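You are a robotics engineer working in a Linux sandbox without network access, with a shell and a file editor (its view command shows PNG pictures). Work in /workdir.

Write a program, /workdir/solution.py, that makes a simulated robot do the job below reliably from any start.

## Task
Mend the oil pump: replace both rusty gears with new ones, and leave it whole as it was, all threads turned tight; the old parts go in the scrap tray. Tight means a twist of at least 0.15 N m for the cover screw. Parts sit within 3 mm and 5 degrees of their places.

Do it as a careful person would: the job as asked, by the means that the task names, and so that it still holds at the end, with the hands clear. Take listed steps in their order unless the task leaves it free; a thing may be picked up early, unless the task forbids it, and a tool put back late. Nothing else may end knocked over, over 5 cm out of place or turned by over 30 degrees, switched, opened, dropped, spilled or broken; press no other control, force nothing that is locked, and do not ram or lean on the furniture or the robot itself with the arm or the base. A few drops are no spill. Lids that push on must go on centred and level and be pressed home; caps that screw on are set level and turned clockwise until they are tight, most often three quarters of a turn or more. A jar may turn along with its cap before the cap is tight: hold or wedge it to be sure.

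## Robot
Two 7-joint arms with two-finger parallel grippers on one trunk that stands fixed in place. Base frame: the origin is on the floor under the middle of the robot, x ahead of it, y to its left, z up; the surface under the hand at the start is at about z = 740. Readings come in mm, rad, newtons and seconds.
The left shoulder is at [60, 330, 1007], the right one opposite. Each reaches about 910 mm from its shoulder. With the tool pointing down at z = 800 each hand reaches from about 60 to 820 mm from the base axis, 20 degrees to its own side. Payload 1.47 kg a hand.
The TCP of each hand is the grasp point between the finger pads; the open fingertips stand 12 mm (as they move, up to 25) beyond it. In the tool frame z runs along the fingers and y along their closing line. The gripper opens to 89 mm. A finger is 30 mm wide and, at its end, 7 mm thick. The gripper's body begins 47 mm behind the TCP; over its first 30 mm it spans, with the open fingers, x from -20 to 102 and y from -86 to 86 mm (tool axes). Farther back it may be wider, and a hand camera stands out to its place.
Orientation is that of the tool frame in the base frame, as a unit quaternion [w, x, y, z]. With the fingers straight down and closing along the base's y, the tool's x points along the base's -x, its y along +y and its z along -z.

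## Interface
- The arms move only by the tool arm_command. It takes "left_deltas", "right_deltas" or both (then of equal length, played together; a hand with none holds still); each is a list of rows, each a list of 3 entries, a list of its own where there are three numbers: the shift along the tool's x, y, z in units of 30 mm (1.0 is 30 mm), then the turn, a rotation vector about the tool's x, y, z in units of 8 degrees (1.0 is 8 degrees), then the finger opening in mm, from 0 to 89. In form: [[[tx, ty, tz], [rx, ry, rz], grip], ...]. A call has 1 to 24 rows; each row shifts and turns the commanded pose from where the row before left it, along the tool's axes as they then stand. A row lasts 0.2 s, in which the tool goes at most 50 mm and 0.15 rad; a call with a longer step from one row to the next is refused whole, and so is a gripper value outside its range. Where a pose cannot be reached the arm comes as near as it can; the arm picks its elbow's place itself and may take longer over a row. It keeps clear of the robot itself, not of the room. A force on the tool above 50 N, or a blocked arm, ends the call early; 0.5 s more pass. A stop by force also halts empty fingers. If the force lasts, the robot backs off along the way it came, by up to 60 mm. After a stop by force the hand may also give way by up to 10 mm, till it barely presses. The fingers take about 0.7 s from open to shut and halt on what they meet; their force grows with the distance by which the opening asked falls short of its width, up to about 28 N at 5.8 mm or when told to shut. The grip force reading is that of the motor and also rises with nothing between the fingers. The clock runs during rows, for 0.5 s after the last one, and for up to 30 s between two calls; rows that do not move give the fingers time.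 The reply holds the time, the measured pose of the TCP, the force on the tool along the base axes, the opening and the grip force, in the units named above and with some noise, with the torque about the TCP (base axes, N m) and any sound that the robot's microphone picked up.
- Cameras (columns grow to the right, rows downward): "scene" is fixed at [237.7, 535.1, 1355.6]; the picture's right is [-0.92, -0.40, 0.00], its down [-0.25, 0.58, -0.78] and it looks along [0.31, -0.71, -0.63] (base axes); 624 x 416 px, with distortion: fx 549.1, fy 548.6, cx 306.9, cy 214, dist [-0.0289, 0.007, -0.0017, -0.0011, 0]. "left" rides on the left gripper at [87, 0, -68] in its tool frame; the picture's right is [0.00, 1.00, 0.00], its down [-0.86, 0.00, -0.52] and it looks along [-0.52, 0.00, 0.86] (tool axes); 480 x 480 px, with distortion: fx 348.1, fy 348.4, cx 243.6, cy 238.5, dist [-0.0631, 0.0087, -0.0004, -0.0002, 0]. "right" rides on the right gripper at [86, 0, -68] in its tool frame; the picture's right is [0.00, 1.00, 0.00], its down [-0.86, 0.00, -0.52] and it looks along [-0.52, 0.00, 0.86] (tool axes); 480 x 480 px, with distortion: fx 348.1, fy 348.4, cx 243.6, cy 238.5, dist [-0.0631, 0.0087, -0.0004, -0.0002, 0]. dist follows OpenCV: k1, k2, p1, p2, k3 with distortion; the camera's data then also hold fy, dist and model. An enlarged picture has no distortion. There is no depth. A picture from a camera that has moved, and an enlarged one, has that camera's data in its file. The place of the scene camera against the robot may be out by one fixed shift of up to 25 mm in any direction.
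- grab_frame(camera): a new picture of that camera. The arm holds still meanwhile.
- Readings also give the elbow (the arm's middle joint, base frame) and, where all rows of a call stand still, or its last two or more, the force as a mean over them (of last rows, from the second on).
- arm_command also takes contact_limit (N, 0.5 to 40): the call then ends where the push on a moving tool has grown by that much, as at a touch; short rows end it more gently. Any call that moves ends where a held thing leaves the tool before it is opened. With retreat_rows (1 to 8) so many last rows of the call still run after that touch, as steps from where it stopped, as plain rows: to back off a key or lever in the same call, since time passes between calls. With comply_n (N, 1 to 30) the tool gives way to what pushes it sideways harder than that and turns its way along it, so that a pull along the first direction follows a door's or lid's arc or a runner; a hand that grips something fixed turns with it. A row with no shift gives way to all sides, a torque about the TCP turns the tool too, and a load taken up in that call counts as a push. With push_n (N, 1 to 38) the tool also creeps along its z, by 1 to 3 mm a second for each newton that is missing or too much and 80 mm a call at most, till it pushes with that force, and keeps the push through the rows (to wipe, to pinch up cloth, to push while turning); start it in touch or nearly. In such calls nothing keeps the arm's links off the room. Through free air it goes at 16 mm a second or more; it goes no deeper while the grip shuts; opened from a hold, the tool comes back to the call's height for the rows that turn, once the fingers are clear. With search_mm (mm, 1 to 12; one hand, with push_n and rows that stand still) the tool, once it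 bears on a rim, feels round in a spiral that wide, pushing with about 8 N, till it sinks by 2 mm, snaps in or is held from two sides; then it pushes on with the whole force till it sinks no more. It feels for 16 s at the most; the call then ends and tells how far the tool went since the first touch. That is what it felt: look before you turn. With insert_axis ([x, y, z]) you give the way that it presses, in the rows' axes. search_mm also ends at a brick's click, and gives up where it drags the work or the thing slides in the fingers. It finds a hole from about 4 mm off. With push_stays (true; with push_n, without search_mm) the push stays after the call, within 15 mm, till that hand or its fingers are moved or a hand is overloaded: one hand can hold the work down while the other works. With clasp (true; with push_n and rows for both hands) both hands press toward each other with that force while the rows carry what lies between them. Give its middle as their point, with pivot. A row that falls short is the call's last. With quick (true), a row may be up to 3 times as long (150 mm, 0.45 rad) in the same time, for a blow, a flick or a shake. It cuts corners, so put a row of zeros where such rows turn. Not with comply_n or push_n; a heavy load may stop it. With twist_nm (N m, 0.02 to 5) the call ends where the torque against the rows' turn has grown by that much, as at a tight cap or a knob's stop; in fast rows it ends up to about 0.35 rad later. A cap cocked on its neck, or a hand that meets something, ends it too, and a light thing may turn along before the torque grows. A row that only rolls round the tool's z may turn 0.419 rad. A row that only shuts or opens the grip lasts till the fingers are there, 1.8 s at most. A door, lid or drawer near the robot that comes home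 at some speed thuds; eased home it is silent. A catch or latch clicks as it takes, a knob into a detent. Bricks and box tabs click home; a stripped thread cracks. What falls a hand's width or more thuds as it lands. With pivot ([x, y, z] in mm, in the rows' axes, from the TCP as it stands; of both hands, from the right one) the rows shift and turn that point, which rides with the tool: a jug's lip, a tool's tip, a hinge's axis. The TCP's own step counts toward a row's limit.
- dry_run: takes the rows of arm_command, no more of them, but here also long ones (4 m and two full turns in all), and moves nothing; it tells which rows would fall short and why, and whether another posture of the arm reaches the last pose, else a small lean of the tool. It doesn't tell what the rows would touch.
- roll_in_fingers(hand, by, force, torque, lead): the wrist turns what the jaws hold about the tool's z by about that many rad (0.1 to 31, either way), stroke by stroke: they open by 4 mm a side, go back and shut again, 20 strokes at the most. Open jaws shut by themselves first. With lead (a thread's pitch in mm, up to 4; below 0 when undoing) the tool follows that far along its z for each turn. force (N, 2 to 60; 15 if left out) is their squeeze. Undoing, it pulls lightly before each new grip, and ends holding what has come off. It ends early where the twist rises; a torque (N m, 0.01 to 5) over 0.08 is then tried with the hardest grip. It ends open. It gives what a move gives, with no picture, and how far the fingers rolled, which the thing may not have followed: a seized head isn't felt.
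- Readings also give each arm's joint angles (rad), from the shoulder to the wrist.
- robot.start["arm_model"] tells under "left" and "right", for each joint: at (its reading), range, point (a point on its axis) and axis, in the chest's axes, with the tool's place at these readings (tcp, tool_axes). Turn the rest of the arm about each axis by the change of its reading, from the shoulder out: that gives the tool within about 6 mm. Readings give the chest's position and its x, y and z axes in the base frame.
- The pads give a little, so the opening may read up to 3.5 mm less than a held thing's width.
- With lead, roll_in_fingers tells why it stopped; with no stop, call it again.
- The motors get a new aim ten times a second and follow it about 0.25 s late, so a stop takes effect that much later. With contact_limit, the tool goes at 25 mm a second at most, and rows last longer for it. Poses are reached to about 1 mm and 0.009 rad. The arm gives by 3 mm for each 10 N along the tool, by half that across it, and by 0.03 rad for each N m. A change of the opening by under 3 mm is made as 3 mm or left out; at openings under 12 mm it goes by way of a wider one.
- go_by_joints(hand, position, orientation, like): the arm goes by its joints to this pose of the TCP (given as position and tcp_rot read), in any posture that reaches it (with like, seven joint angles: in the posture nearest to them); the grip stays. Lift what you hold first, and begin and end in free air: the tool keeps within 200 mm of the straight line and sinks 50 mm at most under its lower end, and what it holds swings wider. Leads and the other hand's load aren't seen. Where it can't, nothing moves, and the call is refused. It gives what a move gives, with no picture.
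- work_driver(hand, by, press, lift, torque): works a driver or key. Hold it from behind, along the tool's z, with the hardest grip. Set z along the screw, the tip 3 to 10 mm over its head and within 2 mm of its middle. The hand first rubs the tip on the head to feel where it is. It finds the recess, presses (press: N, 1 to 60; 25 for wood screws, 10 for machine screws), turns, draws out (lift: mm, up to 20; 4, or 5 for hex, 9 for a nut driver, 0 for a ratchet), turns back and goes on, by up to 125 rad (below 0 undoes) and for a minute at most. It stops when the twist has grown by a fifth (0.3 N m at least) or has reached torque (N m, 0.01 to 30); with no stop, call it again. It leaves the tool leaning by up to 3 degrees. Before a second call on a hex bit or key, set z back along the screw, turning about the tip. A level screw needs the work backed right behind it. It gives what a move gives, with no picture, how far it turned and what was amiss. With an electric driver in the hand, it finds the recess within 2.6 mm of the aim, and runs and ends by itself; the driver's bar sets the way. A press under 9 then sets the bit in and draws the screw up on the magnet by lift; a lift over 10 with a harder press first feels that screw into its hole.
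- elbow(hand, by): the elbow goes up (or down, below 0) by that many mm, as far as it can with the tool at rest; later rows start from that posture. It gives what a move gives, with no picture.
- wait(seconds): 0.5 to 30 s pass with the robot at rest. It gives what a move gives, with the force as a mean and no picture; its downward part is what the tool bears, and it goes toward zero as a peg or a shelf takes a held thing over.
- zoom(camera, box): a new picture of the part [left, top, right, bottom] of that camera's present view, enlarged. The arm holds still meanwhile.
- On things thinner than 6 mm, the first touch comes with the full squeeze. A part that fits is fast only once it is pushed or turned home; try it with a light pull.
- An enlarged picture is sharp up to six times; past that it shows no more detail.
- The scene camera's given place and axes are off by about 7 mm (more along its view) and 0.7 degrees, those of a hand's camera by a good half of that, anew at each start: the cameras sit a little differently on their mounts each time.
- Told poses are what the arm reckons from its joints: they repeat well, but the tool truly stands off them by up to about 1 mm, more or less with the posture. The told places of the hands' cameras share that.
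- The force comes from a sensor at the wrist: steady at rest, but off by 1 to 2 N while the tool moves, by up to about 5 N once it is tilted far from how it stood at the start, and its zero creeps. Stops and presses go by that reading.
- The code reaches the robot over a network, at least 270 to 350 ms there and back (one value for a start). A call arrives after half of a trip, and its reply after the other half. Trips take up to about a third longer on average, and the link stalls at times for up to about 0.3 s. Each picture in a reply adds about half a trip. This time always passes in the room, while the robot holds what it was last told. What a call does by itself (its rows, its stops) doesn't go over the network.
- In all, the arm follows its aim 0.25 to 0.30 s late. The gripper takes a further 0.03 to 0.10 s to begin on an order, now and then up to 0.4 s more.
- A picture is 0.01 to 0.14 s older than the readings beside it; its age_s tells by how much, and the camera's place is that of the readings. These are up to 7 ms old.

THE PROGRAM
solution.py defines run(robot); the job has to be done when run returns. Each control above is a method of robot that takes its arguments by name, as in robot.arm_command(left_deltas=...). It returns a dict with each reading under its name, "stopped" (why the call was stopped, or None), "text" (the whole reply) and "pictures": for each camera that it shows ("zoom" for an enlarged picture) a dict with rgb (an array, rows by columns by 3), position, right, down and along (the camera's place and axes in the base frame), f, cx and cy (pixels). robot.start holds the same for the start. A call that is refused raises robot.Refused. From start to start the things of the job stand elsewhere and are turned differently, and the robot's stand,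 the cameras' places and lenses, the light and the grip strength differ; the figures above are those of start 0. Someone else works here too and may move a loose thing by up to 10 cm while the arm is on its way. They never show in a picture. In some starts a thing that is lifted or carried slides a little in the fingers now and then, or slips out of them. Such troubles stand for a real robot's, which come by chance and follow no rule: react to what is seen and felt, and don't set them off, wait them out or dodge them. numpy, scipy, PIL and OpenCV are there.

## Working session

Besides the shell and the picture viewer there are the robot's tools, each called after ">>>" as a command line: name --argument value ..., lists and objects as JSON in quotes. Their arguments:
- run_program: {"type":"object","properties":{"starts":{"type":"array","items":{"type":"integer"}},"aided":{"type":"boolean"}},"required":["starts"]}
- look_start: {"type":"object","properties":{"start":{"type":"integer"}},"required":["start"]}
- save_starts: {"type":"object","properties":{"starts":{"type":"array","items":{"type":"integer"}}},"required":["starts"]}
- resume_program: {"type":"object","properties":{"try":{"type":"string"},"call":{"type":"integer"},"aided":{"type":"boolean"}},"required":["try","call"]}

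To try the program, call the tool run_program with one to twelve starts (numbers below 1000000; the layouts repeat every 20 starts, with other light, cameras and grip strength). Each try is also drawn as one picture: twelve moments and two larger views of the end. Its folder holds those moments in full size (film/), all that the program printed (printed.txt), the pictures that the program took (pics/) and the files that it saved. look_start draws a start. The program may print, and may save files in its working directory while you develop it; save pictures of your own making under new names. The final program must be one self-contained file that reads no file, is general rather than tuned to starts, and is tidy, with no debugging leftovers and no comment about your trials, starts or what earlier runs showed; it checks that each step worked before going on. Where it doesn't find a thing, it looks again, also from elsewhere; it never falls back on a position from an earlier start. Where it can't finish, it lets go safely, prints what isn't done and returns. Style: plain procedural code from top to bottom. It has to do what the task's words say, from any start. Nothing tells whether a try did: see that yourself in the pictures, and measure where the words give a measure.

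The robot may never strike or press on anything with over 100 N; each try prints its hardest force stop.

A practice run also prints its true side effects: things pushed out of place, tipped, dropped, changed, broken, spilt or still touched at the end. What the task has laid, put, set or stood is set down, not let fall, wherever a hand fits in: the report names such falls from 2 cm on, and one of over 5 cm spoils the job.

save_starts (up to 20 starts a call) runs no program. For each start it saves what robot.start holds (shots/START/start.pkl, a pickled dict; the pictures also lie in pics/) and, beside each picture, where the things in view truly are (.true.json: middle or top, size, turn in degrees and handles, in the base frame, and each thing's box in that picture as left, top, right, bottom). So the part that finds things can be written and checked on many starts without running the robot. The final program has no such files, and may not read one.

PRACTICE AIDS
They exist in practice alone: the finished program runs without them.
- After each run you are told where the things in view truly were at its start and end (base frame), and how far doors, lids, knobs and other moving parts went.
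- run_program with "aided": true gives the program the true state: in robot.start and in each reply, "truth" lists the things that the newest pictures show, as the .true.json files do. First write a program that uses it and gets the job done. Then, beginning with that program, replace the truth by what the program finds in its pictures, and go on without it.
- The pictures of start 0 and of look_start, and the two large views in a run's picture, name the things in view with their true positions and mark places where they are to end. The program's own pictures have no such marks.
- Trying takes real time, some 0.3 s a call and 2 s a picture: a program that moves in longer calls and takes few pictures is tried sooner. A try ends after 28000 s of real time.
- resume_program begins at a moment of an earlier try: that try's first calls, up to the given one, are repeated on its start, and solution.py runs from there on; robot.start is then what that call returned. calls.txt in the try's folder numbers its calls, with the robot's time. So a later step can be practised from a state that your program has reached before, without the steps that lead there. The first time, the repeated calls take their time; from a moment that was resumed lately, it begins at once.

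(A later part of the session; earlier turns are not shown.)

>>> run_program --starts '[40,42,45,51,55,58,46,49]' --aided true

```text
start 40: the program ran to its end; ended at 132 s after 63 calls; force stops 0; side effects: none; picture: runs/030_start40/film.png
truly, at the start (base frame, mm): new gear middle [491.0, 53.0, 757.0], turned 1.0 degrees; new gear middle [620.0, -143.0, 757.0], turned -28.0 degrees; wear plate middle [500.0, -70.0, 799.0], turned -90.0 degrees; pump cover middle [500.0, -70.0, 817.0], turned -90.0 degrees; cover screw middle [500.0, -26.0, 806.0], turned -90.0 degrees; cover screw middle [500.0, -114.0, 806.0], turned -90.0 degrees; scrap tray top [500.0, 144.0, 744.0], turned -95.0 degrees; hex key middle [363.0, -157.0, 788.0], turned -116.0 degrees; gear block middle [490.0, -245.0, 755.0], turned -90.0 degrees; key block middle [363.0, -156.0, 760.0], turned -116.0 degrees; scrap tray middle [500.0, 144.0, 755.0], turned -95.0 degrees; copper bearing shell middle [478.0, 340.0, 760.0], turned 180.0 degrees; silver bearing shell middle [522.0, 340.0, 760.0], turned 180.0 degrees; rod flange nut middle [390.0, 360.0, 746.0], turned -73.0 degrees; shell board middle [500.0, 375.0, 751.0], turned -180.0 degrees; leaflet middle [755.0, -57.0, 873.0], turned -102.0 degrees
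truly, at the end (base frame, mm): new gear middle [491.0, 53.0, 757.0], turned 1.0 degrees; new gear middle [620.0, -143.0, 757.0], turned -28.0 degrees; wear plate middle [500.0, -70.0, 799.0], turned -90.0 degrees; pump cover middle [500.0, -70.0, 817.0], turned -90.0 degrees; cover screw middle [500.0, -26.0, 806.0], turned -90.0 degrees; cover screw middle [500.0, -114.0, 806.0], turned -90.0 degrees; scrap tray top [500.0, 144.0, 744.0], turned -95.0 degrees; rod flange nut middle [390.0, 420.0, 746.0], turned -90.0 degrees; rod flange nut middle [390.0, 360.0, 746.0], turned -73.0 degrees; hex key middle [363.0, -157.0, 788.0], turned -116.0 degrees; copper bearing shell middle [478.0, 340.0, 760.0], turned 180.0 degrees; short wrist pin middle [500.0, 415.0, 757.0], turned -90.0 degrees; shell board middle [500.0, 375.0, 751.0], turned -180.0 degrees; silver bearing shell middle [522.0, 340.0, 760.0], turned 180.0 degrees; new piston middle [500.0, 550.0, 779.0], turned -180.0 degrees; key block middle [363.0, -156.0, 760.0], turned -116.0 degrees
6s
  90.7 #49         truth [('gear block', [490.0, -245.0, 755.0], -90.0, 0), ('cover screw', [500.0, -114.0, 806.0], -90.0, 0)]
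  90.7 #49    discover key block KEY_BLOCK pic [6, 12] share 0.62 [362.9, -156.3, 739.5] yaw -116.1 tilt 0.0 n   0.7s
  90.7 #49         truth [('key block', [363.0, -156.0, 760.0], -116.0, 0), ('hex key', [363.0, -157.0, 788.0], -116.0, 0)]
  90.7 #49    discover leaflet LEAFLET pic [5, 6, 11] share 0.68 [667.0, -168.2, 741.7] yaw -12.3 tilt 0.0 n   2.2s
  90.7 #49         truth [('new gear', [620.0, -143.0, 757.0], -28.0, 90), ('cover screw', [500.0, -114.0, 806.0], -90.0, 0)]
  90.7 #49    match_key  KEY pic [6, 12] share 0.59 [362.6, -159.0, 740.1] yaw -116.1 tilt 0.0 n   0.2s
  90.7 #49         truth [('key block', [363.0, -156.0, 760.0], -116.0, 0), ('hex key', [363.0, -157.0, 788.0], -116.0, 0)]
  90.7 #49 == step 4 find_new_gear ('new gear 1',) real 124
 106.5 #55    match_gear  GEAR pic [13, 14] share 0.74 [620.4, -142.8, 757.7] yaw 150.1 tilt 89.2 n  [(2, 0.24), (44, 0.32), (89, 0.74), (125, 0.33), (178, 0.33), (89, 0.54)] 2.4s
 106.5 #55         truth [('new gear', [620.0, -143.0, 757.0], -28.0, 90), ('cover screw', [500.0, -114.0, 806.0], -90.0, 0)]
 106.5 #55 == step 5 find_new_gear ('new gear 2',) real 143
 119.6 #61    match_gear  GEAR pic [15, 16] share 0.82 [492.1, 53.3, 756.7] yaw -179.7 tilt 89.8 n  [(1, 0.31), (45, 0.34), (90, 0.82), (121, 0.35), (180, 0.32), (90, 0.49)] 4.4s
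 119.6 #61         truth [('new gear', [491.0, 53.0, 757.0], 1.0, 90), ('scrap tray', [500.0, 144.0, 755.0], -95.0, 0)]
 119.6 #61 == step 6 stand_new_gear ('new gear 1',) real 163
Setback: no hand has room to take the new gear 1.
Setback: no hand has room to take the new gear 1.
Setback: no hand has room to take the new gear 1.
Setback: no hand has room to take the new gear 1.
Setback: no hand has room to take the new gear 1.
Setback: no hand has room to take the new gear 1.
Setback: no hand has room to take the new gear 1.
 119.6 #61 == step 7 clear_hands () real 166
Not done: stand new gear 1 upright; stand new gear 2 upright; take the key; undo the first screw; undo the second screw; put the key back; take the cover off; take the wear plate off; look at the old gears; put the first old gear in the tray; put the second old gear in the tray; fit the first new gear; fit the second new gear; fit the wear plate; fit the cover; take the key again; tighten the first screw; tighten the second screw; put the key away.
 131.7 #63 END real 178

start 42: the program ran to its end; ended at 920 s after 386 calls; force stops 0; side effects: none; picture: runs/030_start42/film.png
truly, at the start (base frame, mm): new gear middle [746.0, -279.0, 764.0], turned 138.0 degrees; new gear middle [562.0, -150.0, 757.0], turned 10.0 degrees; wear plate middle [650.0, -20.0, 799.0], turned -90.0 degrees; pump cover middle [650.0, -20.0, 817.0], turned -90.0 degrees; cover screw middle [650.0, 24.0, 806.0], turned -90.0 degrees; cover screw middle [650.0, -64.0, 806.0], turned -90.0 degrees; scrap tray top [587.0, 148.0, 744.0], turned -46.0 degrees; hex key middle [533.0, -267.0, 788.0], turned -119.0 degrees; key block middle [533.0, -267.0, 760.0], turned -119.0 degrees; gear block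 middle [536.0, -65.0, 755.0], turned -82.0 degrees; scrap tray middle [587.0, 148.0, 755.0], turned -46.0 degrees
truly, at the end (base frame, mm): wear plate middle [650.0, -20.0, 799.0], turned -90.0 degrees; pump cover middle [650.0, -20.0, 817.0], turned -90.0 degrees; cover screw middle [650.0, 24.0, 806.0], turned 9.0 degrees; cover screw middle [650.0, -64.0, 806.0], turned 132.0 degrees; rusty gear middle [592.0, 118.0, 768.0], turned -90.0 degrees; rusty gear middle [583.0, 179.0, 768.0], turned -42.0 degrees; scrap tray top [587.0, 148.0, 744.0], turned -46.0 degrees; hex key middle [533.0, -265.0, 788.0], turned -119.0 degrees; rod flange nut middle [540.0, 410.0, 746.0], turned -73.0 degrees; rod flange nut middle [540.0, 470.0, 746.0], turned -90.0 degrees; key block middle [533.0, -265.0, 760.0], turned -119.0 degrees
.3 0. ]
 795.8 #348    next_bite True [650.2 -64.4 897.9] F [-0.7  0.9  1.6] T -0.01
 805.8 #350    next_bite True [650.3 -64.2 897. ] F [0.  1.1 1.8] T 0.00
 815.8 #352    next_bite True [650.  -64.2 896.2] F [-0.1  0.3  1.2] T 0.00
 825.8 #354    next_bite True [650.  -64.1 895.6] F [-0.3  0.1  1.5] T -0.01
 835.8 #356    next_bite True [650.1 -64.3 894.6] F [-0.9  0.6  2.7] T -0.01
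 845.8 #358    next_bite True [650.2 -64.4 893.8] F [0.1 0.5 1.4] T -0.01
 855.9 #360    next_bite True [650.1 -64.4 892.8] F [-0.5  0.   1.6] T -0.01
 866.0 #362    next_bite True [650.2 -64.3 891.9] F [-0.2  0.5  1.9] T -0.02
 876.0 #364    next_bite True [650.2 -64.3 891.2] F [0.  0.5 1.6] T 0.00
 877.3 #365    STOP stopped in row 3 (right hand): the torque grew by the amount asked; the commanded pose is now the measured one
 880.3 #368    snug True T 0.33 roll 251 w 15.7
 881.3 #369    unwind from 0.33 roll 251.4 w 15.7 to -0.02 roll 259.6 calls 1
 886.6 #374    measure_hold  KEY pic [63, 64] share 0.86 [651.0, -64.9, 855.2] yaw 143.8 tilt 0.4 n [0.13, -0.01, 0.06, 0.01, 0.09, -0.06]  0.3s
 886.6 #374         truth [('hex key', [651.0, -65.0, 898.0], 144.0, 0), ('cover screw', [650.0, -64.0, 806.0], 132.0, 0)]
 886.6 #374    measure_pump  PUMP_COVERED pic [63] share 0.72 [650.8, -20.1, 739.5] yaw -90.3 tilt 0.0 n   0.1s
 886.6 #374         truth [('new gear', [650.0, -35.0, 788.0], 108.0, 0), ('new gear', [650.0, -5.0, 788.0], 90.0, 0)]
 886.6 #374    sight_screw  HEAD pic [64] share 0.92 [650.5, -64.7, 825.2] yaw -0.0 tilt 0.0 n   11.7s
 886.6 #374         truth [('cover screw', [650.0, -64.0, 806.0], 132.0, 0), ('pump cover', [650.0, -20.0, 817.0], -90.0, 0)]
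 886.6 #374    sight_screw rise -0.9 roll 318 hold [-0.3 -0.1 70.3]
 886.6 #374 == step 24 stow_key () real 1469
 899.7 #379    measure_hold  KEY pic [65] share 0.78 [533.2, -266.2, 795.4] yaw -118.9 tilt 0.2 n [0.06, -0.03, -0.09, -0.0, -0.0, 0.13]  0.2s
 899.7 #379         truth [('key block', [533.0, -267.0, 760.0], -119.0, 0), ('hex key', [533.0, -266.0, 838.0], -118.0, 1)]
 899.7 #379    measure_loose key block KEY_BLOCK pic [65] share 0.81 [533.3, -266.2, 739.3] yaw -119.1 tilt 0.0 n   0.0s
 899.7 #379         truth [('key block', [533.0, -267.0, 760.0], -119.0, 0), ('hex key', [533.0, -266.0, 838.0], -118.0, 1)]
 906.5 #381    press_home key calls 2 off [0.4 0.9 0. ] tip [-0.1  1.   0. ] lean 0.1 F [-0.1  0.2 -0.3]
 907.7 #382 == step 25 clear_hands () real 1506
The pump is mended.
 919.6 #386 END real 1521

start 45: the program ran to its end; ended at 1127 s after 482 calls; force stops 0; side effects: none; picture: runs/030_start45/film.png
truly, at the start (base frame, mm): new gear middle [649.0, -112.0, 758.0], turned 168.0 degrees; new gear middle [542.0, -20.0, 758.0], turned 27.0 degrees; wear plate middle [650.0, -20.0, 799.0], turned -90.0 degrees; pump cover middle [650.0, -20.0, 817.0], turned -90.0 degrees; cover screw middle [650.0, 24.0, 806.0], turned -90.0 degrees; cover screw middle [650.0, -64.0, 806.0], turned -90.0 degrees; scrap tray top [584.0, 143.0, 744.0], turned -125.0 degrees; hex key middle [565.0, -202.0, 788.0], turned -103.0 degrees; key block middle [565.0, -202.0, 760.0], turned -103.0 degrees; scrap tray middle [584.0, 143.0, 755.0], turned -125.0 degrees; gear block middle [684.0, -200.0, 755.0], turned -71.0 degrees; rod flange nut middle [540.0, 410.0, 746.0], turned -73.0 degrees; copper bearing shell middle [628.0, 390.0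, 760.0], turned 180.0 degrees; rod flange nut middle [540.0, 470.0, 746.0], turned -90.0 degrees; silver bearing shell middle [672.0, 390.0, 760.0], turned 180.0 degrees; shell board middle [650.0, 425.0, 751.0], turned -180.0 degrees
truly, at the end (base frame, mm): wear plate middle [650.0, -20.0, 799.0], turned -90.0 degrees; pump cover middle [650.0, -20.0, 817.0], turned -91.0 degrees; cover screw middle [650.0, 24.0, 806.0], turned 4.0 degrees; cover screw middle [650.0, -64.0, 806.0], turned 126.0 degrees; rusty gear middle [585.0, 112.0, 768.0], turned -89.0 degrees; rusty gear middle [584.0, 173.0, 768.0], turned -42.0 degrees; scrap tray top [584.0, 143.0, 744.0], turned -125.0 degrees; rod flange nut middle [540.0, 410.0, 746.0], turned -73.0 degrees; rod flange nut middle [540.0, 470.0, 746.0], turned -90.0 degrees; hex key middle [566.0, -202.0, 788.0], turned -103.0 degrees
  sight_screw  HEAD pic [86] share 0.91 [650.1, -64.2, 830.0] yaw -0.0 tilt 0.0 n   10.0s
1048.5 #456         truth [('cover screw', [650.0, -65.0, 810.0], 25.0, 0), ('pump cover', [650.0, -20.0, 817.0], -91.0, 0)]
1048.5 #456    sight_screw rise 3.3 roll 270 hold [ 0.2 -0.3 74.1]
1055.5 #458    press_home key calls 2 off [0.2 0.2 0.1] tip [0.1 0.4 0.1] lean 0.0 F [-0.3 -0.1  0.7]
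1065.7 #460    next_bite True [650.3 -64.1 897.6] F [-0.6  0.1  2.3] T -0.01
1076.0 #462    next_bite True [650.4 -64.2 896.9] F [-0.5  0.   2.3] T -0.01
1086.2 #464    next_bite True [650.6 -64.2 896. ] F [-0.7  0.3  1.9] T 0.00
1096.4 #466    next_bite True [650.3 -64.1 895.2] F [-1.   0.5  3.6] T -0.01
1097.7 #467    STOP stopped in row 3 (right hand): the torque grew by the amount asked; the commanded pose is now the measured one
1099.9 #469    snug True T 0.34 roll 245 w 15.5
1101.3 #470    unwind from 0.34 roll 245.2 w 15.5 to -0.01 roll 254.0 calls 1
1107.0 #475    measure_hold  KEY pic [87, 88] share 0.89 [650.4, -64.0, 855.5] yaw -35.1 tilt 0.4 n [-0.14, 0.12, 0.05, -0.1, -0.09, -0.15]  0.4s
1107.0 #475         truth [('hex key', [651.0, -65.0, 898.0], -36.0, 1), ('cover screw', [650.0, -64.0, 806.0], 126.0, 0)]
1107.0 #475    measure_pump  PUMP_COVERED pic [87] share 0.73 [650.4, -19.6, 740.0] yaw -90.0 tilt 0.0 n   0.1s
1107.0 #475         truth [('new gear', [650.0, -5.0, 788.0], 54.0, 0), ('new gear', [650.0, -35.0, 788.0], -35.0, 0)]
1107.0 #475    sight_screw  HEAD pic [88] share 0.93 [650.4, -64.2, 826.6] yaw 0.0 tilt 0.0 n   11.5s
1107.0 #475         truth [('cover screw', [650.0, -64.0, 806.0], 126.0, 0), ('pump cover', [650.0, -20.0, 817.0], -91.0, 0)]
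1107.0 #475    sight_screw rise -0.0 roll 313 hold [ 0.1 -0.2 74.1]
1107.0 #475 == step 24 stow_key () real 1803
1113.9 #478    measure_hold  KEY pic [89] share 0.70 [565.8, -200.3, 795.2] yaw -102.2 tilt 0.3 n [-0.03, -0.03, -0.01, 0.0, -0.03, 0.03]  0.2s
1113.9 #478         truth [('key block', [566.0, -201.0, 760.0], -103.0, 0), ('hex key', [566.0, -201.0, 837.0], -103.0, 1)]
1113.9 #478    measure_loose key block KEY_BLOCK pic [89] share 0.79 [565.8, -200.9, 739.5] yaw -102.2 tilt 0.0 n   0.0s
1113.9 #478         truth [('key block', [566.0, -201.0, 760.0], -103.0, 0), ('hex key', [566.0, -201.0, 837.0], -103.0, 1)]
1120.8 #480    press_home key calls 2 off [0.4 0.3 0.3] tip [ 0.3 -0.2  0.3] lean 0.1 F [0.1 0.3 1. ]
1122.1 #481 == step 25 clear_hands () real 1829
The pump is mended.
1126.8 #482 END real 1835

start 51: the program ran to its end; ended at 1018 s after 422 calls; force stops 0; side effects: none; picture: runs/030_start51/film.png
truly, at the start (base frame, mm): new gear middle [757.0, 0.0, 764.0], turned -151.0 degrees; new gear middle [538.0, -23.0, 758.0], turned 146.0 degrees; wear plate middle [650.0, 30.0, 799.0], turned -90.0 degrees; pump cover middle [650.0, 30.0, 817.0], turned -90.0 degrees; cover screw middle [650.0, 74.0, 806.0], turned -90.0 degrees; cover screw middle [650.0, -14.0, 806.0], turned -90.0 degrees; scrap tray top [724.0, 236.0, 744.0], turned -93.0 degrees; hex key middle [511.0, -151.0, 788.0], turned -118.0 degrees; key block middle [511.0, -151.0, 760.0], turned -118.0 degrees; gear block middle [640.0, -145.0, 755.0], turned -90.0 degrees
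truly, at the end (base frame, mm): wear plate middle [650.0, 30.0, 799.0], turned -89.0 degrees; pump cover middle [650.0, 30.0, 817.0], turned -89.0 degrees; cover screw middle [650.0, 74.0, 806.0], turned 12.0 degrees; cover screw middle [650.0, -14.0, 806.0], turned 71.0 degrees; rusty gear middle [709.0, 260.0, 768.0], turned -60.0 degrees; rusty gear middle [741.0, 211.0, 768.0], turned -42.0 degrees; hex key middle [510.0, -151.0, 788.0], turned -118.0 degrees
-0.4]
 899.2 #388    next_bite True [650.8 -13.6 896.6] F [-0.6 -0.3  1.3] T 0.00
 909.4 #390    next_bite True [650.5 -13.4 895.9] F [-1.  -0.3  2.8] T -0.01
 919.6 #392    next_bite True [650.8 -13.6 895.2] F [-0.8  0.   2.4] T 0.01
 930.0 #394    next_bite True [650.9 -13.3 894.2] F [-0.9 -0.2  2.5] T -0.01
 940.2 #396    next_bite True [650.5 -13.4 893.5] F [-0.7 -0.8  2.9] T 0.00
 950.5 #398    next_bite True [650.5 -13.7 892.5] F [-0.3 -1.1  1.6] T -0.01
 960.7 #400    next_bite True [650.5 -13.3 891.7] F [-0.8 -0.8  2.7] T 0.00
 970.9 #402    next_bite True [650.6 -13.5 891. ] F [-0.3  0.5  1.6] T 0.00
 981.1 #404    next_bite True [650.5 -13.6 890.1] F [-0.4 -0.7  3. ] T 0.00
 982.4 #405    STOP stopped in row 3 (left hand): the torque grew by the amount asked; the commanded pose is now the measured one
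 984.8 #407    snug True T 0.39 roll 245 w 15.7
 986.1 #408    unwind from 0.39 roll 244.8 w 15.7 to 0.00 roll 254.3 calls 1
 991.9 #413    measure_hold  KEY pic [73, 74] share 0.69 [651.1, -13.4, 856.2] yaw 89.9 tilt 0.6 n [0.17, -0.08, -0.02, 0.07, 0.07, -0.01]  0.4s
 991.9 #413         truth [('hex key', [650.0, -14.0, 899.0], 90.0, 0), ('cover screw', [650.0, -14.0, 806.0], 71.0, 0)]
 991.9 #413    measure_pump  PUMP_COVERED pic [73] share 0.76 [650.8, 30.9, 740.1] yaw -89.9 tilt 0.0 n   0.1s
 991.9 #413         truth [('new gear', [650.0, 45.0, 788.0], -162.0, 0), ('new gear', [650.0, 15.0, 788.0], -144.0, 0)]
 991.9 #413    sight_screw  HEAD pic [74] share 0.86 [650.9, -13.6, 826.5] yaw -0.0 tilt 0.0 n   12.2s
 991.9 #413         truth [('cover screw', [650.0, -14.0, 806.0], 71.0, 0), ('pump cover', [650.0, 30.0, 817.0], -89.0, 0)]
 991.9 #413    sight_screw rise -0.2 roll 312 hold [ 0.2 -0.  68.9]
 991.9 #413 == step 24 stow_key () real 1684
1004.5 #418    measure_hold  KEY pic [75] share 0.78 [512.2, -149.7, 795.0] yaw -118.2 tilt 0.1 n [-0.11, -0.1, 0.09, 0.01, -0.0, 0.1]  0.2s
1004.5 #418         truth [('key block', [510.0, -151.0, 760.0], -118.0, 0), ('hex key', [511.0, -151.0, 838.0], -118.0, 0)]
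1004.5 #418    measure_loose key block KEY_BLOCK pic [75] share 0.83 [511.2, -149.6, 739.6] yaw -118.1 tilt 0.0 n   0.0s
1004.5 #418         truth [('key block', [510.0, -151.0, 760.0], -118.0, 0), ('hex key', [511.0, -151.0, 838.0], -118.0, 0)]
1011.5 #420    press_home key calls 2 off [-0.1 -0.4 -0.1] tip [-0.6 -0.3 -0.1] lean 0.7 F [-0.2  0.4 -0.2]
1013.0 #421 == step 25 clear_hands () real 1721
The pump is mended.
1018.1 #422 END real 1728

start 55: the program ran to its end; ended at 426 s after 217 calls; force stops 0; side effects: op gear1 on the floor; picture: runs/030_start55/film.png
truly, at the start (base frame, mm): new gear middle [747.0, -223.0, 764.0], turned 90.0 degrees; new gear middle [742.0, -100.0, 758.0], turned 99.0 degrees; wear plate middle [650.0, 30.0, 799.0], turned -90.0 degrees; pump cover middle [650.0, 30.0, 817.0], turned -90.0 degrees; cover screw middle [650.0, 74.0, 806.0], turned -90.0 degrees; cover screw middle [650.0, -14.0, 806.0], turned -90.0 degrees; scrap tray top [698.0, 214.0, 744.0], turned -61.0 degrees; hex key middle [503.0, -83.0, 788.0], turned -93.0 degrees; key block middle [503.0, -83.0, 760.0], turned -93.0 degrees; gear block middle [660.0, -125.0, 755.0], turned -84.0 degrees; rod flange nut middle [540.0, 460.0, 746.0], turned -73.0 degrees; scrap tray middle [698.0, 214.0, 755.0], turned -61.0 degrees; copper bearing shell middle [628.0, 440.0, 760.0], turned 180.0 degrees; rod flange nut middle [540.0, 520.0, 746.0], turned -90.0 degrees; silver bearing shell middle [672.0, 440.0, 760.0], turned 180.0 degrees
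truly, at the end (base frame, mm): new gear middle [747.0, -223.0, 764.0], turned 90.0 degrees; wear plate middle [650.0, 30.0, 799.0], turned -90.0 degrees; pump cover middle [650.0, 30.0, 817.0], turned -90.0 degrees; cover screw middle [650.0, 74.0, 806.0], turned -90.0 degrees; cover screw middle [650.0, -14.0, 806.0], turned -90.0 degrees; scrap tray top [698.0, 214.0, 744.0], turned -61.0 degrees; rod flange nut middle [540.0, 460.0, 746.0], turned -73.0 degrees; rod flange nut middle [540.0, 520.0, 746.0], turned -90.0 degrees
, ('hex key', [503.0, -83.0, 788.0], -93.0, 0)]
Setback: the new gear 1 is not to be seen.
 355.6 #180    match_gear  GEAR pic [52, 53] share 0.11 [412.8, 7.3, 759.4] yaw 179.8 tilt 90.0 n  [(0, 0.11), (44, 0.1), (90, 0.11), (124, 0.09), (179, 0.09), (90, 0.09)] 1.7s
 355.6 #180         truth [('key block', [503.0, -83.0, 760.0], -93.0, 0), ('hex key', [503.0, -83.0, 788.0], -93.0, 0)]
 367.0 #186    match_gear  GEAR pic [54, 55] share 0.12 [384.2, -93.4, 764.2] yaw 19.5 tilt 1.7 n  [(2, 0.12), (44, 0.11), (86, 0.07), (125, 0.12), (178, 0.1), (90, 0.09)] 1.8s
 367.0 #186         truth [('key block', [503.0, -83.0, 760.0], -93.0, 0), ('hex key', [503.0, -83.0, 788.0], -93.0, 0)]
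 377.8 #192    match_gear  GEAR pic [56, 57] share 0.09 [535.1, 33.1, 758.6] yaw -107.8 tilt 123.8 n  [(1, 0.08), (44, 0.07), (90, 0.07), (124, 0.09), (180, 0.07), (91, 0.08)] 1.7s
 377.8 #192         truth [('key block', [503.0, -83.0, 760.0], -93.0, 0), ('wear plate', [650.0, 30.0, 799.0], -90.0, 0)]
Setback: the new gear 1 is not to be seen.
 399.2 #204    match_gear  GEAR pic [60, 61] share 0.18 [375.5, -68.6, 754.7] yaw -0.8 tilt 89.9 n  [(1, 0.11), (42, 0.12), (90, 0.18), (125, 0.14), (179, 0.09), (90, 0.08)] 1.6s
 399.2 #204         truth [('key block', [503.0, -83.0, 760.0], -93.0, 0), ('hex key', [503.0, -83.0, 788.0], -93.0, 0)]
 409.8 #210    match_gear  GEAR pic [62, 63] share 0.08 [530.0, 21.7, 758.3] yaw -69.3 tilt 90.8 n  [(1, 0.07), (44, 0.07), (90, 0.07), (125, 0.07), (180, 0.07), (91, 0.08)] 1.7s
 409.8 #210         truth [('key block', [503.0, -83.0, 760.0], -93.0, 0), ('hex key', [503.0, -83.0, 788.0], -93.0, 0)]
 421.0 #216    match_gear  GEAR pic [64, 65] share 0.15 [409.9, 138.6, 757.2] yaw -75.7 tilt 95.0 n  [(1, 0.1), (46, 0.1), (95, 0.15), (125, 0.09), (177, 0.09), (88, 0.11)] 1.7s
 421.0 #216         truth [('key block', [503.0, -83.0, 760.0], -93.0, 0), ('hex key', [503.0, -83.0, 788.0], -93.0, 0)]
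Setback: the new gear 1 is not to be seen.
 421.0 #216 == step 7 clear_hands () real 575
Not done: stand new gear 1 upright; stand new gear 2 upright; take the key; undo the first screw; undo the second screw; put the key back; take the cover off; take the wear plate off; look at the old gears; put the first old gear in the tray; put the second old gear in the tray; fit the first new gear; fit the second new gear; fit the wear plate; fit the cover; take the key again; tighten the first screw; tighten the second screw; put the key away.
 426.0 #217 END real 579

start 58: the program ran to its end; ended at 1123 s after 473 calls; force stops 0; side effects: none; picture: runs/030_start58/film.png
truly, at the start (base frame, mm): new gear middle [511.0, -178.0, 761.0], turned 10.0 degrees; new gear middle [471.0, -348.0, 758.0], turned 152.0 degrees; wear plate middle [550.0, -70.0, 799.0], turned -90.0 degrees; pump cover middle [550.0, -70.0, 817.0], turned -90.0 degrees; cover screw middle [550.0, -26.0, 806.0], turned -90.0 degrees; cover screw middle [550.0, -114.0, 806.0], turned -90.0 degrees; scrap tray top [486.0, 70.0, 744.0], turned -75.0 degrees; hex key middle [367.0, -283.0, 788.0], turned -79.0 degrees; scrap tray middle [486.0, 70.0, 755.0], turned -75.0 degrees; copper bearing shell middle [528.0, 340.0, 760.0], turned 180.0 degrees; rod flange nut middle [440.0, 360.0, 746.0], turned -73.0 degrees; key block middle [367.0, -283.0, 760.0], turned -79.0 degrees; silver bearing shell middle [572.0, 340.0, 760.0], turned 180.0 degrees; gear block middle [534.0, -264.0, 755.0], turned -117.0 degrees; shell board middle [550.0, 375.0, 751.0], turned -180.0 degrees; rod flange nut middle [440.0, 420.0, 746.0], turned -90.0 degrees
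truly, at the end (base frame, mm): new gear middle [550.0, -85.0, 788.0], turned 36.0 degrees; wear plate middle [550.0, -70.0, 799.0], turned -90.0 degrees; pump cover middle [550.0, -70.0, 817.0], turned -90.0 degrees; cover screw middle [550.0, -26.0, 806.0], turned 127.0 degrees; cover screw middle [550.0, -114.0, 806.0], turned 58.0 degrees; rusty gear middle [510.0, 51.0, 768.0], turned -85.0 degrees; rusty gear middle [462.0, 90.0, 768.0], turned -42.0 degrees; scrap tray top [486.0, 70.0, 744.0], turned -75.0 degrees; hex key middle [368.0, -282.0, 788.0], turned -79.0 degrees; key block middle [368.0, -282.0, 760.0], turned -79.0 degrees; rod flange nut middle [440.0, 420.0, 746.0], turned -90.0 degrees; rod flange nut middle [440.0, 360.0, 746.0], turned -73.0 degrees; copper bearing shell middle [528.0, 340.0, 760.0], turned 180.0 degrees; short wrist pin middle [550.0, 415.0, 757.0], turned -90.0 degrees; shell board middle [550.0, 375.0, 751.0], turned -180.0 degrees; gear block middle [534.0, -264.0, 755.0], turned -116.0 degrees
   0.0s
1053.2 #448         truth [('new gear', [550.0, -55.0, 788.0], -126.0, 0), ('new gear', [550.0, -85.0, 788.0], 36.0, 0)]
1053.2 #448    sight_screw  HEAD pic [87] share 0.92 [550.4, -114.4, 827.9] yaw 0.0 tilt 0.0 n   11.0s
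1053.2 #448         truth [('cover screw', [550.0, -114.0, 808.0], -161.0, 0), ('pump cover', [550.0, -70.0, 817.0], -90.0, 0)]
1053.2 #448    sight_screw rise 1.5 roll 326 hold [-0.2  0.2 72.8]
1060.3 #450    press_home key calls 2 off [0.5 0.4 0.4] tip [0.4 0.1 0.4] lean 0.0 F [-0.9 -1.5  1.1]
1071.3 #452    next_bite True [ 550.3 -114.5  894.8] F [-2.3 -1.8  4.8] T -0.01
1081.6 #454    next_bite True [ 550.2 -114.7  894.1] F [-1.3 -0.7  3.1] T -0.02
1083.0 #455    STOP stopped in row 3 (right hand): the torque grew by the amount asked; the commanded pose is now the measured one
1085.3 #457    snug True T 0.40 roll 297 w 15.7
1086.4 #458    unwind from 0.40 roll 297.0 w 15.7 to -0.02 roll 306.7 calls 1
1092.1 #463    measure_hold  KEY pic [88, 89] share 0.90 [550.3, -114.1, 855.8] yaw 143.9 tilt 0.2 n [0.01, -0.05, 0.11, 0.03, -0.01, -0.12]  0.3s
1092.1 #463         truth [('hex key', [550.0, -114.0, 898.0], 144.0, 0), ('cover screw', [550.0, -114.0, 806.0], 58.0, 0)]
1092.1 #463    measure_pump  PUMP_COVERED pic [88] share 0.70 [550.8, -69.9, 739.9] yaw -90.4 tilt 0.0 n   0.1s
1092.1 #463         truth [('new gear', [550.0, -55.0, 788.0], -126.0, 0), ('new gear', [550.0, -85.0, 788.0], 36.0, 0)]
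1092.1 #463    sight_screw  HEAD pic [89] share 0.93 [550.4, -114.5, 826.5] yaw -0.0 tilt 0.0 n   10.8s
1092.1 #463         truth [('cover screw', [550.0, -114.0, 806.0], 58.0, 0), ('pump cover', [550.0, -70.0, 817.0], -90.0, 0)]
1092.1 #463    sight_screw rise -0.1 roll 304 hold [-0.2  0.1 72.9]
1092.1 #463 == step 24 stow_key () real 1841
1103.7 #467    measure_hold  KEY pic [90] share 0.84 [366.4, -281.2, 796.0] yaw -79.1 tilt 0.0 n [-0.1, -0.07, 0.08, 0.04, 0.0, 0.1]  0.2s
1103.7 #467         truth [('key block', [367.0, -282.0, 760.0], -79.0, 0), ('hex key', [366.0, -281.0, 838.0], -79.0, 0)]
1103.7 #467    measure_loose key block KEY_BLOCK pic [90] share 0.82 [367.7, -281.7, 739.6] yaw -79.0 tilt 0.0 n   0.0s
1103.7 #467         truth [('key block', [367.0, -282.0, 760.0], -79.0, 0), ('hex key', [366.0, -281.0, 838.0], -79.0, 0)]
1110.8 #469    press_home key calls 2 off [ 0.4 -0.3 -0.1] tip [ 0.4 -0.3 -0.1] lean 0.1 F [-1.  -1.3  0.7]
1112.2 #470 == step 25 clear_hands () real 1875
The pump is mended.
1122.6 #473 END real 1887

start 46: the program ran to its end; ended at 1126 s after 465 calls; force stops 0; side effects: none; picture: runs/030_start46/film.png
truly, at the start (base frame, mm): new gear middle [732.0, -345.0, 764.0], turned -171.0 degrees; new gear middle [532.0, -41.0, 758.0], turned 31.0 degrees; wear plate middle [650.0, -70.0, 799.0], turned -90.0 degrees; pump cover middle [650.0, -70.0, 817.0], turned -90.0 degrees; cover screw middle [650.0, -26.0, 806.0], turned -90.0 degrees; cover screw middle [650.0, -114.0, 806.0], turned -90.0 degrees; scrap tray top [665.0, 124.0, 744.0], turned -88.0 degrees; hex key middle [541.0, -185.0, 788.0], turned -90.0 degrees; key block middle [541.0, -185.0, 760.0], turned -90.0 degrees; scrap tray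 middle [665.0, 124.0, 755.0], turned -88.0 degrees; gear block middle [640.0, -245.0, 755.0], turned -90.0 degrees; rod flange nut middle [540.0, 360.0, 746.0], turned -73.0 degrees; copper bearing shell middle [628.0, 340.0, 760.0], turned 180.0 degrees; silver bearing shell middle [672.0, 340.0, 760.0], turned 180.0 degrees
truly, at the end (base frame, mm): wear plate middle [650.0, -70.0, 799.0], turned -89.0 degrees; pump cover middle [651.0, -70.0, 817.0], turned -90.0 degrees; cover screw middle [650.0, -26.0, 806.0], turned -101.0 degrees; cover screw middle [650.0, -114.0, 806.0], turned 123.0 degrees; rusty gear middle [683.0, 150.0, 768.0], turned -60.0 degrees; rusty gear middle [650.0, 98.0, 768.0], turned -42.0 degrees; rod flange nut middle [540.0, 420.0, 746.0], turned -90.0 degrees; rod flange nut middle [540.0, 360.0, 746.0], turned -73.0 degrees; hex key middle [541.0, -186.0, 788.0], turned -89.0 degrees
, ('new gear', [650.0, -55.0, 788.0], 126.0, 0)]
1041.6 #436    sight_screw  HEAD pic [78] share 0.90 [651.2, -115.3, 827.7] yaw 0.0 tilt 0.0 n   11.5s
1041.6 #436         truth [('cover screw', [650.0, -114.0, 809.0], 149.0, 0), ('pump cover', [651.0, -70.0, 817.0], -90.0, 0)]
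1041.6 #436    sight_screw rise 1.5 roll 279 hold [-0.2  0.1 68.4]
1049.0 #438    press_home key calls 2 off [0.  0.4 1.3] tip [0.  0.4 1.3] lean 0.0 F [ 0.4 -0.7 -0.2]
1059.4 #440    next_bite True [ 650.5 -115.   891.1] F [-0.3 -0.7  1.5] T 0.00
1069.7 #442    next_bite True [ 650.7 -115.   890.2] F [ 0.1 -0.6  1.9] T 0.02
1080.7 #444    next_bite True [ 650.5 -114.8  889.3] F [-0.4 -1.2  3.9] T 0.01
1082.2 #445    STOP stopped in row 3 (right hand): the torque grew by the amount asked; the commanded pose is now the measured one
1085.3 #447    snug True T 0.41 roll 247 w 15.6
1086.5 #448    unwind from 0.41 roll 246.8 w 15.6 to 0.01 roll 256.7 calls 1
1092.4 #453    measure_hold  KEY pic [79, 80] share 0.89 [651.4, -115.6, 854.7] yaw 140.1 tilt 1.0 n [0.09, -0.09, -0.07, 0.07, 0.11, -0.12]  0.3s
1092.4 #453         truth [('hex key', [650.0, -115.0, 897.0], 140.0, 1), ('cover screw', [650.0, -114.0, 806.0], 123.0, 0)]
1092.4 #453    measure_pump  PUMP_COVERED pic [79] share 0.70 [651.6, -70.7, 739.6] yaw -90.2 tilt 0.0 n   0.1s
1092.4 #453         truth [('new gear', [650.0, -85.0, 788.0], -72.0, 0), ('new gear', [650.0, -55.0, 788.0], 126.0, 0)]
1092.4 #453    sight_screw  HEAD pic [80] share 0.92 [651.2, -115.3, 825.3] yaw 0.0 tilt 0.0 n   11.7s
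1092.4 #453         truth [('cover screw', [650.0, -114.0, 806.0], 123.0, 0), ('pump cover', [651.0, -70.0, 817.0], -90.0, 0)]
1092.4 #453    sight_screw rise -1.0 roll 313 hold [-0.1 -0.  68.3]
1092.4 #453 == step 24 stow_key () real 1766
1105.7 #458    measure_hold  KEY pic [81] share 0.83 [541.1, -184.8, 794.8] yaw -89.8 tilt 0.1 n [-0.02, -0.02, 0.01, -0.0, -0.01, 0.14]  0.2s
1105.7 #458         truth [('key block', [541.0, -185.0, 760.0], -90.0, 0), ('hex key', [541.0, -184.0, 837.0], -90.0, 0)]
1105.7 #458    measure_loose key block KEY_BLOCK pic [81] share 0.82 [541.6, -185.2, 738.9] yaw -89.8 tilt 0.0 n   0.0s
1105.7 #458         truth [('key block', [541.0, -185.0, 760.0], -90.0, 0), ('hex key', [541.0, -184.0, 837.0], -90.0, 0)]
1112.7 #460    press_home key calls 2 off [ 0.2 -1.2  0.1] tip [ 0.2 -1.4  0.1] lean 0.9 F [ 0.3 -0.5  0.3]
1114.2 #461 == step 25 clear_hands () real 1803
The pump is mended.
1125.5 #465 END real 1817

start 49: the program ran to its end; ended at 867 s after 360 calls; force stops 0; side effects: none; picture: runs/030_start49/film.png
truly, at the start (base frame, mm): new gear middle [697.0, 48.0, 764.0], turned 51.0 degrees; new gear middle [683.0, -62.0, 764.0], turned -125.0 degrees; wear plate middle [600.0, 30.0, 799.0], turned -90.0 degrees; pump cover middle [600.0, 30.0, 817.0], turned -90.0 degrees; cover screw middle [600.0, 74.0, 806.0], turned -90.0 degrees; cover screw middle [600.0, -14.0, 806.0], turned -90.0 degrees; scrap tray top [524.0, 257.0, 744.0], turned -100.0 degrees; hex key middle [418.0, -149.0, 788.0], turned -118.0 degrees; key block middle [418.0, -149.0, 760.0], turned -118.0 degrees; gear block middle [590.0, -145.0, 755.0], turned -90.0 degrees; scrap tray middle [524.0, 257.0, 755.0], turned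 -100.0 degrees
truly, at the end (base frame, mm): wear plate middle [600.0, 30.0, 799.0], turned -90.0 degrees; pump cover middle [600.0, 29.0, 817.0], turned -90.0 degrees; cover screw middle [600.0, 74.0, 806.0], turned 71.0 degrees; cover screw middle [600.0, -14.0, 806.0], turned -168.0 degrees; rusty gear middle [512.0, 285.0, 768.0], turned -60.0 degrees; rusty gear middle [538.0, 230.0, 768.0], turned -42.0 degrees; scrap tray top [524.0, 257.0, 744.0], turned -100.0 degrees; hex key middle [419.0, -151.0, 788.0], turned -119.0 degrees; rod flange nut middle [490.0, 460.0, 746.0], turned -73.0 degrees; rod flange nut middle [490.0, 520.0, 746.0], turned -90.0 degrees; key block middle [419.0, -151.0, 760.0], turned -118.0 degrees; scrap tray middle [524.0, 257.0, 755.0], turned -100.0 degrees; copper bearing shell middle [578.0, 440.0, 760.0], turned 180.0 degrees
 0.6]
 750.4 #326    next_bite True [601.3 -14.2 897.6] F [-1.4 -0.8  2.3] T 0.00
 760.5 #328    next_bite True [601.4 -14.1 896.8] F [-1.2 -0.1  3.6] T 0.00
 770.6 #330    next_bite True [601.4 -14.1 896.1] F [-1.4 -0.9  2.1] T 0.00
 780.6 #332    next_bite True [601.6 -14.1 895.3] F [-1.1 -1.3  2.7] T 0.01
 790.7 #334    next_bite True [601.6 -14.2 894.6] F [-1.3 -0.3  3.6] T 0.00
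 800.7 #336    next_bite True [601.5 -14.5 893.7] F [-1.6 -1.   2.4] T 0.01
 810.8 #338    next_bite True [601.3 -14.4 892.8] F [-1.2  0.   3.4] T 0.00
 820.9 #340    next_bite True [601.3 -14.4 892.1] F [-2.  -0.9  2.1] T 0.01
 830.9 #342    next_bite True [601.7 -14.1 891.2] F [-1.1 -0.5  3.2] T 0.00
 832.2 #343    STOP stopped in row 3 (left hand): the torque grew by the amount asked; the commanded pose is now the measured one
 834.5 #345    snug True T 0.31 roll 248 w 15.5
 835.5 #346    unwind from 0.31 roll 248.1 w 15.5 to -0.01 roll 256.1 calls 1
 841.1 #351    measure_hold  KEY pic [59, 60] share 0.77 [601.2, -13.6, 855.7] yaw 87.5 tilt 0.1 n [-0.01, -0.07, 0.08, 0.05, 0.02, -0.0]  0.3s
 841.1 #351         truth [('hex key', [600.0, -14.0, 898.0], 88.0, 0), ('cover screw', [600.0, -14.0, 806.0], -168.0, 0)]
 841.1 #351    measure_pump  PUMP_COVERED pic [59] share 0.81 [601.5, 30.6, 739.9] yaw -90.1 tilt 0.0 n   0.0s
 841.1 #351         truth [('new gear', [600.0, 45.0, 788.0], -18.0, 0), ('new gear', [600.0, 15.0, 788.0], -72.0, 0)]
 841.1 #351    sight_screw  HEAD pic [60] share 0.89 [601.3, -13.9, 826.2] yaw -0.0 tilt 0.0 n   8.5s
 841.1 #351         truth [('cover screw', [600.0, -14.0, 806.0], -168.0, 0), ('pump cover', [600.0, 29.0, 817.0], -90.0, 0)]
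 841.1 #351    sight_screw rise -0.3 roll 315 hold [-0.1  0.1 70.4]
 841.1 #351 == step 24 stow_key () real 1432
 853.3 #356    measure_hold  KEY pic [61] share 0.85 [420.7, -150.7, 794.7] yaw -117.8 tilt 0.4 n [0.01, -0.07, 0.01, -0.01, 0.03, 0.05]  0.2s
 853.3 #356         truth [('key block', [418.0, -151.0, 760.0], -118.0, 0), ('hex key', [419.0, -151.0, 838.0], -118.0, 1)]
 853.3 #356    measure_loose key block KEY_BLOCK pic [61] share 0.82 [420.1, -150.1, 739.4] yaw -117.9 tilt 0.0 n   0.0s
 853.3 #356         truth [('key block', [418.0, -151.0, 760.0], -118.0, 0), ('hex key', [419.0, -151.0, 838.0], -118.0, 1)]
 860.1 #358    press_home key calls 2 off [ 0.4 -0.4 -0.5] tip [ 0.6 -0.5 -0.5] lean 0.2 F [ 0.2 -0.2  0.8]
 861.3 #359 == step 25 clear_hands () real 1469
The pump is mended.
 866.5 #360 END real 1477
```

```bash
cd /workdir && python3 dev/sm.py 030 2>&1 | cut -c1-220 | head -120
```

```text
## 030_start40 ['Not done: stand new gear 1 upright; stand new gear 2 upright; take the key; undo the first screw; undo the second screw; put the key back; take the cover off; take the wear plate off; look at the old gea
  s6 Setback: no hand has room to take the new gear 1.; s6 Setback: no hand has room to take the new gear 1.; s6 Setback: no hand has room to take the new gear 1.; s6 Setback: no hand has room to take the new gear 1.; s6
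  bites 0 missed 0; takes 0; snug [] rises []
## 030_start42 ['The pump is mended.']  919.6 #386 END real 1521
  s16 hold GEAR 0.36 [-1.0, -0.1, 0.8, -0.1, -1.4, -3.7]; s23 press key x4
  bites 36 missed 0; takes 12; snug ['True T 0.34', 'True T 0.33'] rises ['0.3', '7.4', '-0.1', '6.9', '6.9', '-0.7', '6.7', '-0.9']
## 030_start45 ['The pump is mended.'] 1126.8 #482 END real 1835
  s9 hold KEY 0.85 [0.4, 0.0, 2.4, 0.0, 0.6, -0.1]; s9 hold KEY 0.86 [2.0, 0.0, 9.1, -0.0, 1.6, 0.0]; s16 hold GEAR 0.38 [-0.7, -0.0, 1.2, 0.0, 0.3, -3.3]; s23 hold KEY 0.91 [0.7, 0.2, 5.1, -0.2, 0.6, 0.1]
  bites 36 missed 2; takes 17; snug ['True T 0.36', 'True T 0.34'] rises ['0.1', '3.5', '7.2', '-0.2', '7.8', '6.6', '-1.0', '7.3', '3.3', '-0.0']
## 030_start46 ['The pump is mended.'] 1125.5 #465 END real 1817
  s22 press key x4; s23 press key x4
  bites 36 missed 2; takes 15; snug ['True T 0.39', 'True T 0.41'] rises ['0.3', '7.4', '-0.3', '7.1', '7.0', '-0.6', '6.7', '3.1', '1.5', '-1.0']
## 030_start49 ['The pump is mended.']  866.5 #360 END real 1477
  s10 hold KEY 0.75 [1.4, 0.0, -2.5, -0.0, -0.3, 0.1]
  bites 37 missed 0; takes 11; snug ['True T 0.35', 'True T 0.31'] rises ['-0.1', '7.2', '-0.3', '7.3', '7.0', '-0.5', '7.3', '-0.3']
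## 030_start51 ['The pump is mended.'] 1018.1 #422 END real 1728
  s16 hold GEAR 0.36 [-1.3, -0.1, 1.7, -0.1, -1.6, -2.9]
  bites 36 missed 1; takes 14; snug ['True T 0.35', 'True T 0.39'] rises ['0.2', '7.0', '-0.0', '0.8', '7.1', '7.3', '-0.3', '7.4', '-0.2']
## 030_start55 ['Not done: stand new gear 1 upright; stand new gear 2 upright; take the key; undo the first screw; undo the second screw; put the key back; take the cover off; take the wear plate off; look at the old gea
  s6  136.8 #64 SOUND heard: thud; s6  136.8 #64 STOP stopped in row 16 (right hand): the held thing left the tool; the commanded pose is now the measured one; s6 Setback: the new gear 1 has left the fingers.; s6  142.3 
  bites 0 missed 0; takes 1; snug [] rises []
## 030_start58 ['The pump is mended.'] 1122.6 #473 END real 1887
  s7 Setback: the new gear 2 did not come to rest at the height of its place.; s7 hold GEAR 0.77 [-5.7, -0.4, 5.8, -2.5, 1.6, 4.1]; s9 hold KEY 0.84 [-0.2, -0.0, 6.1, 0.1, -0.3, 0.3]; s10 hold KEY 0.87 [-0.1, 0.0, 3.8, -
  bites 37 missed 7; takes 15; snug ['True T 0.37', 'True T 0.40'] rises ['0.0', '7.1', '6.5', '-0.1', '4.1', '6.6', '6.8', '7.4', '6.7', '1.6', '0.0', '-0.2', '7.5', '1.5', '-0.1']
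```

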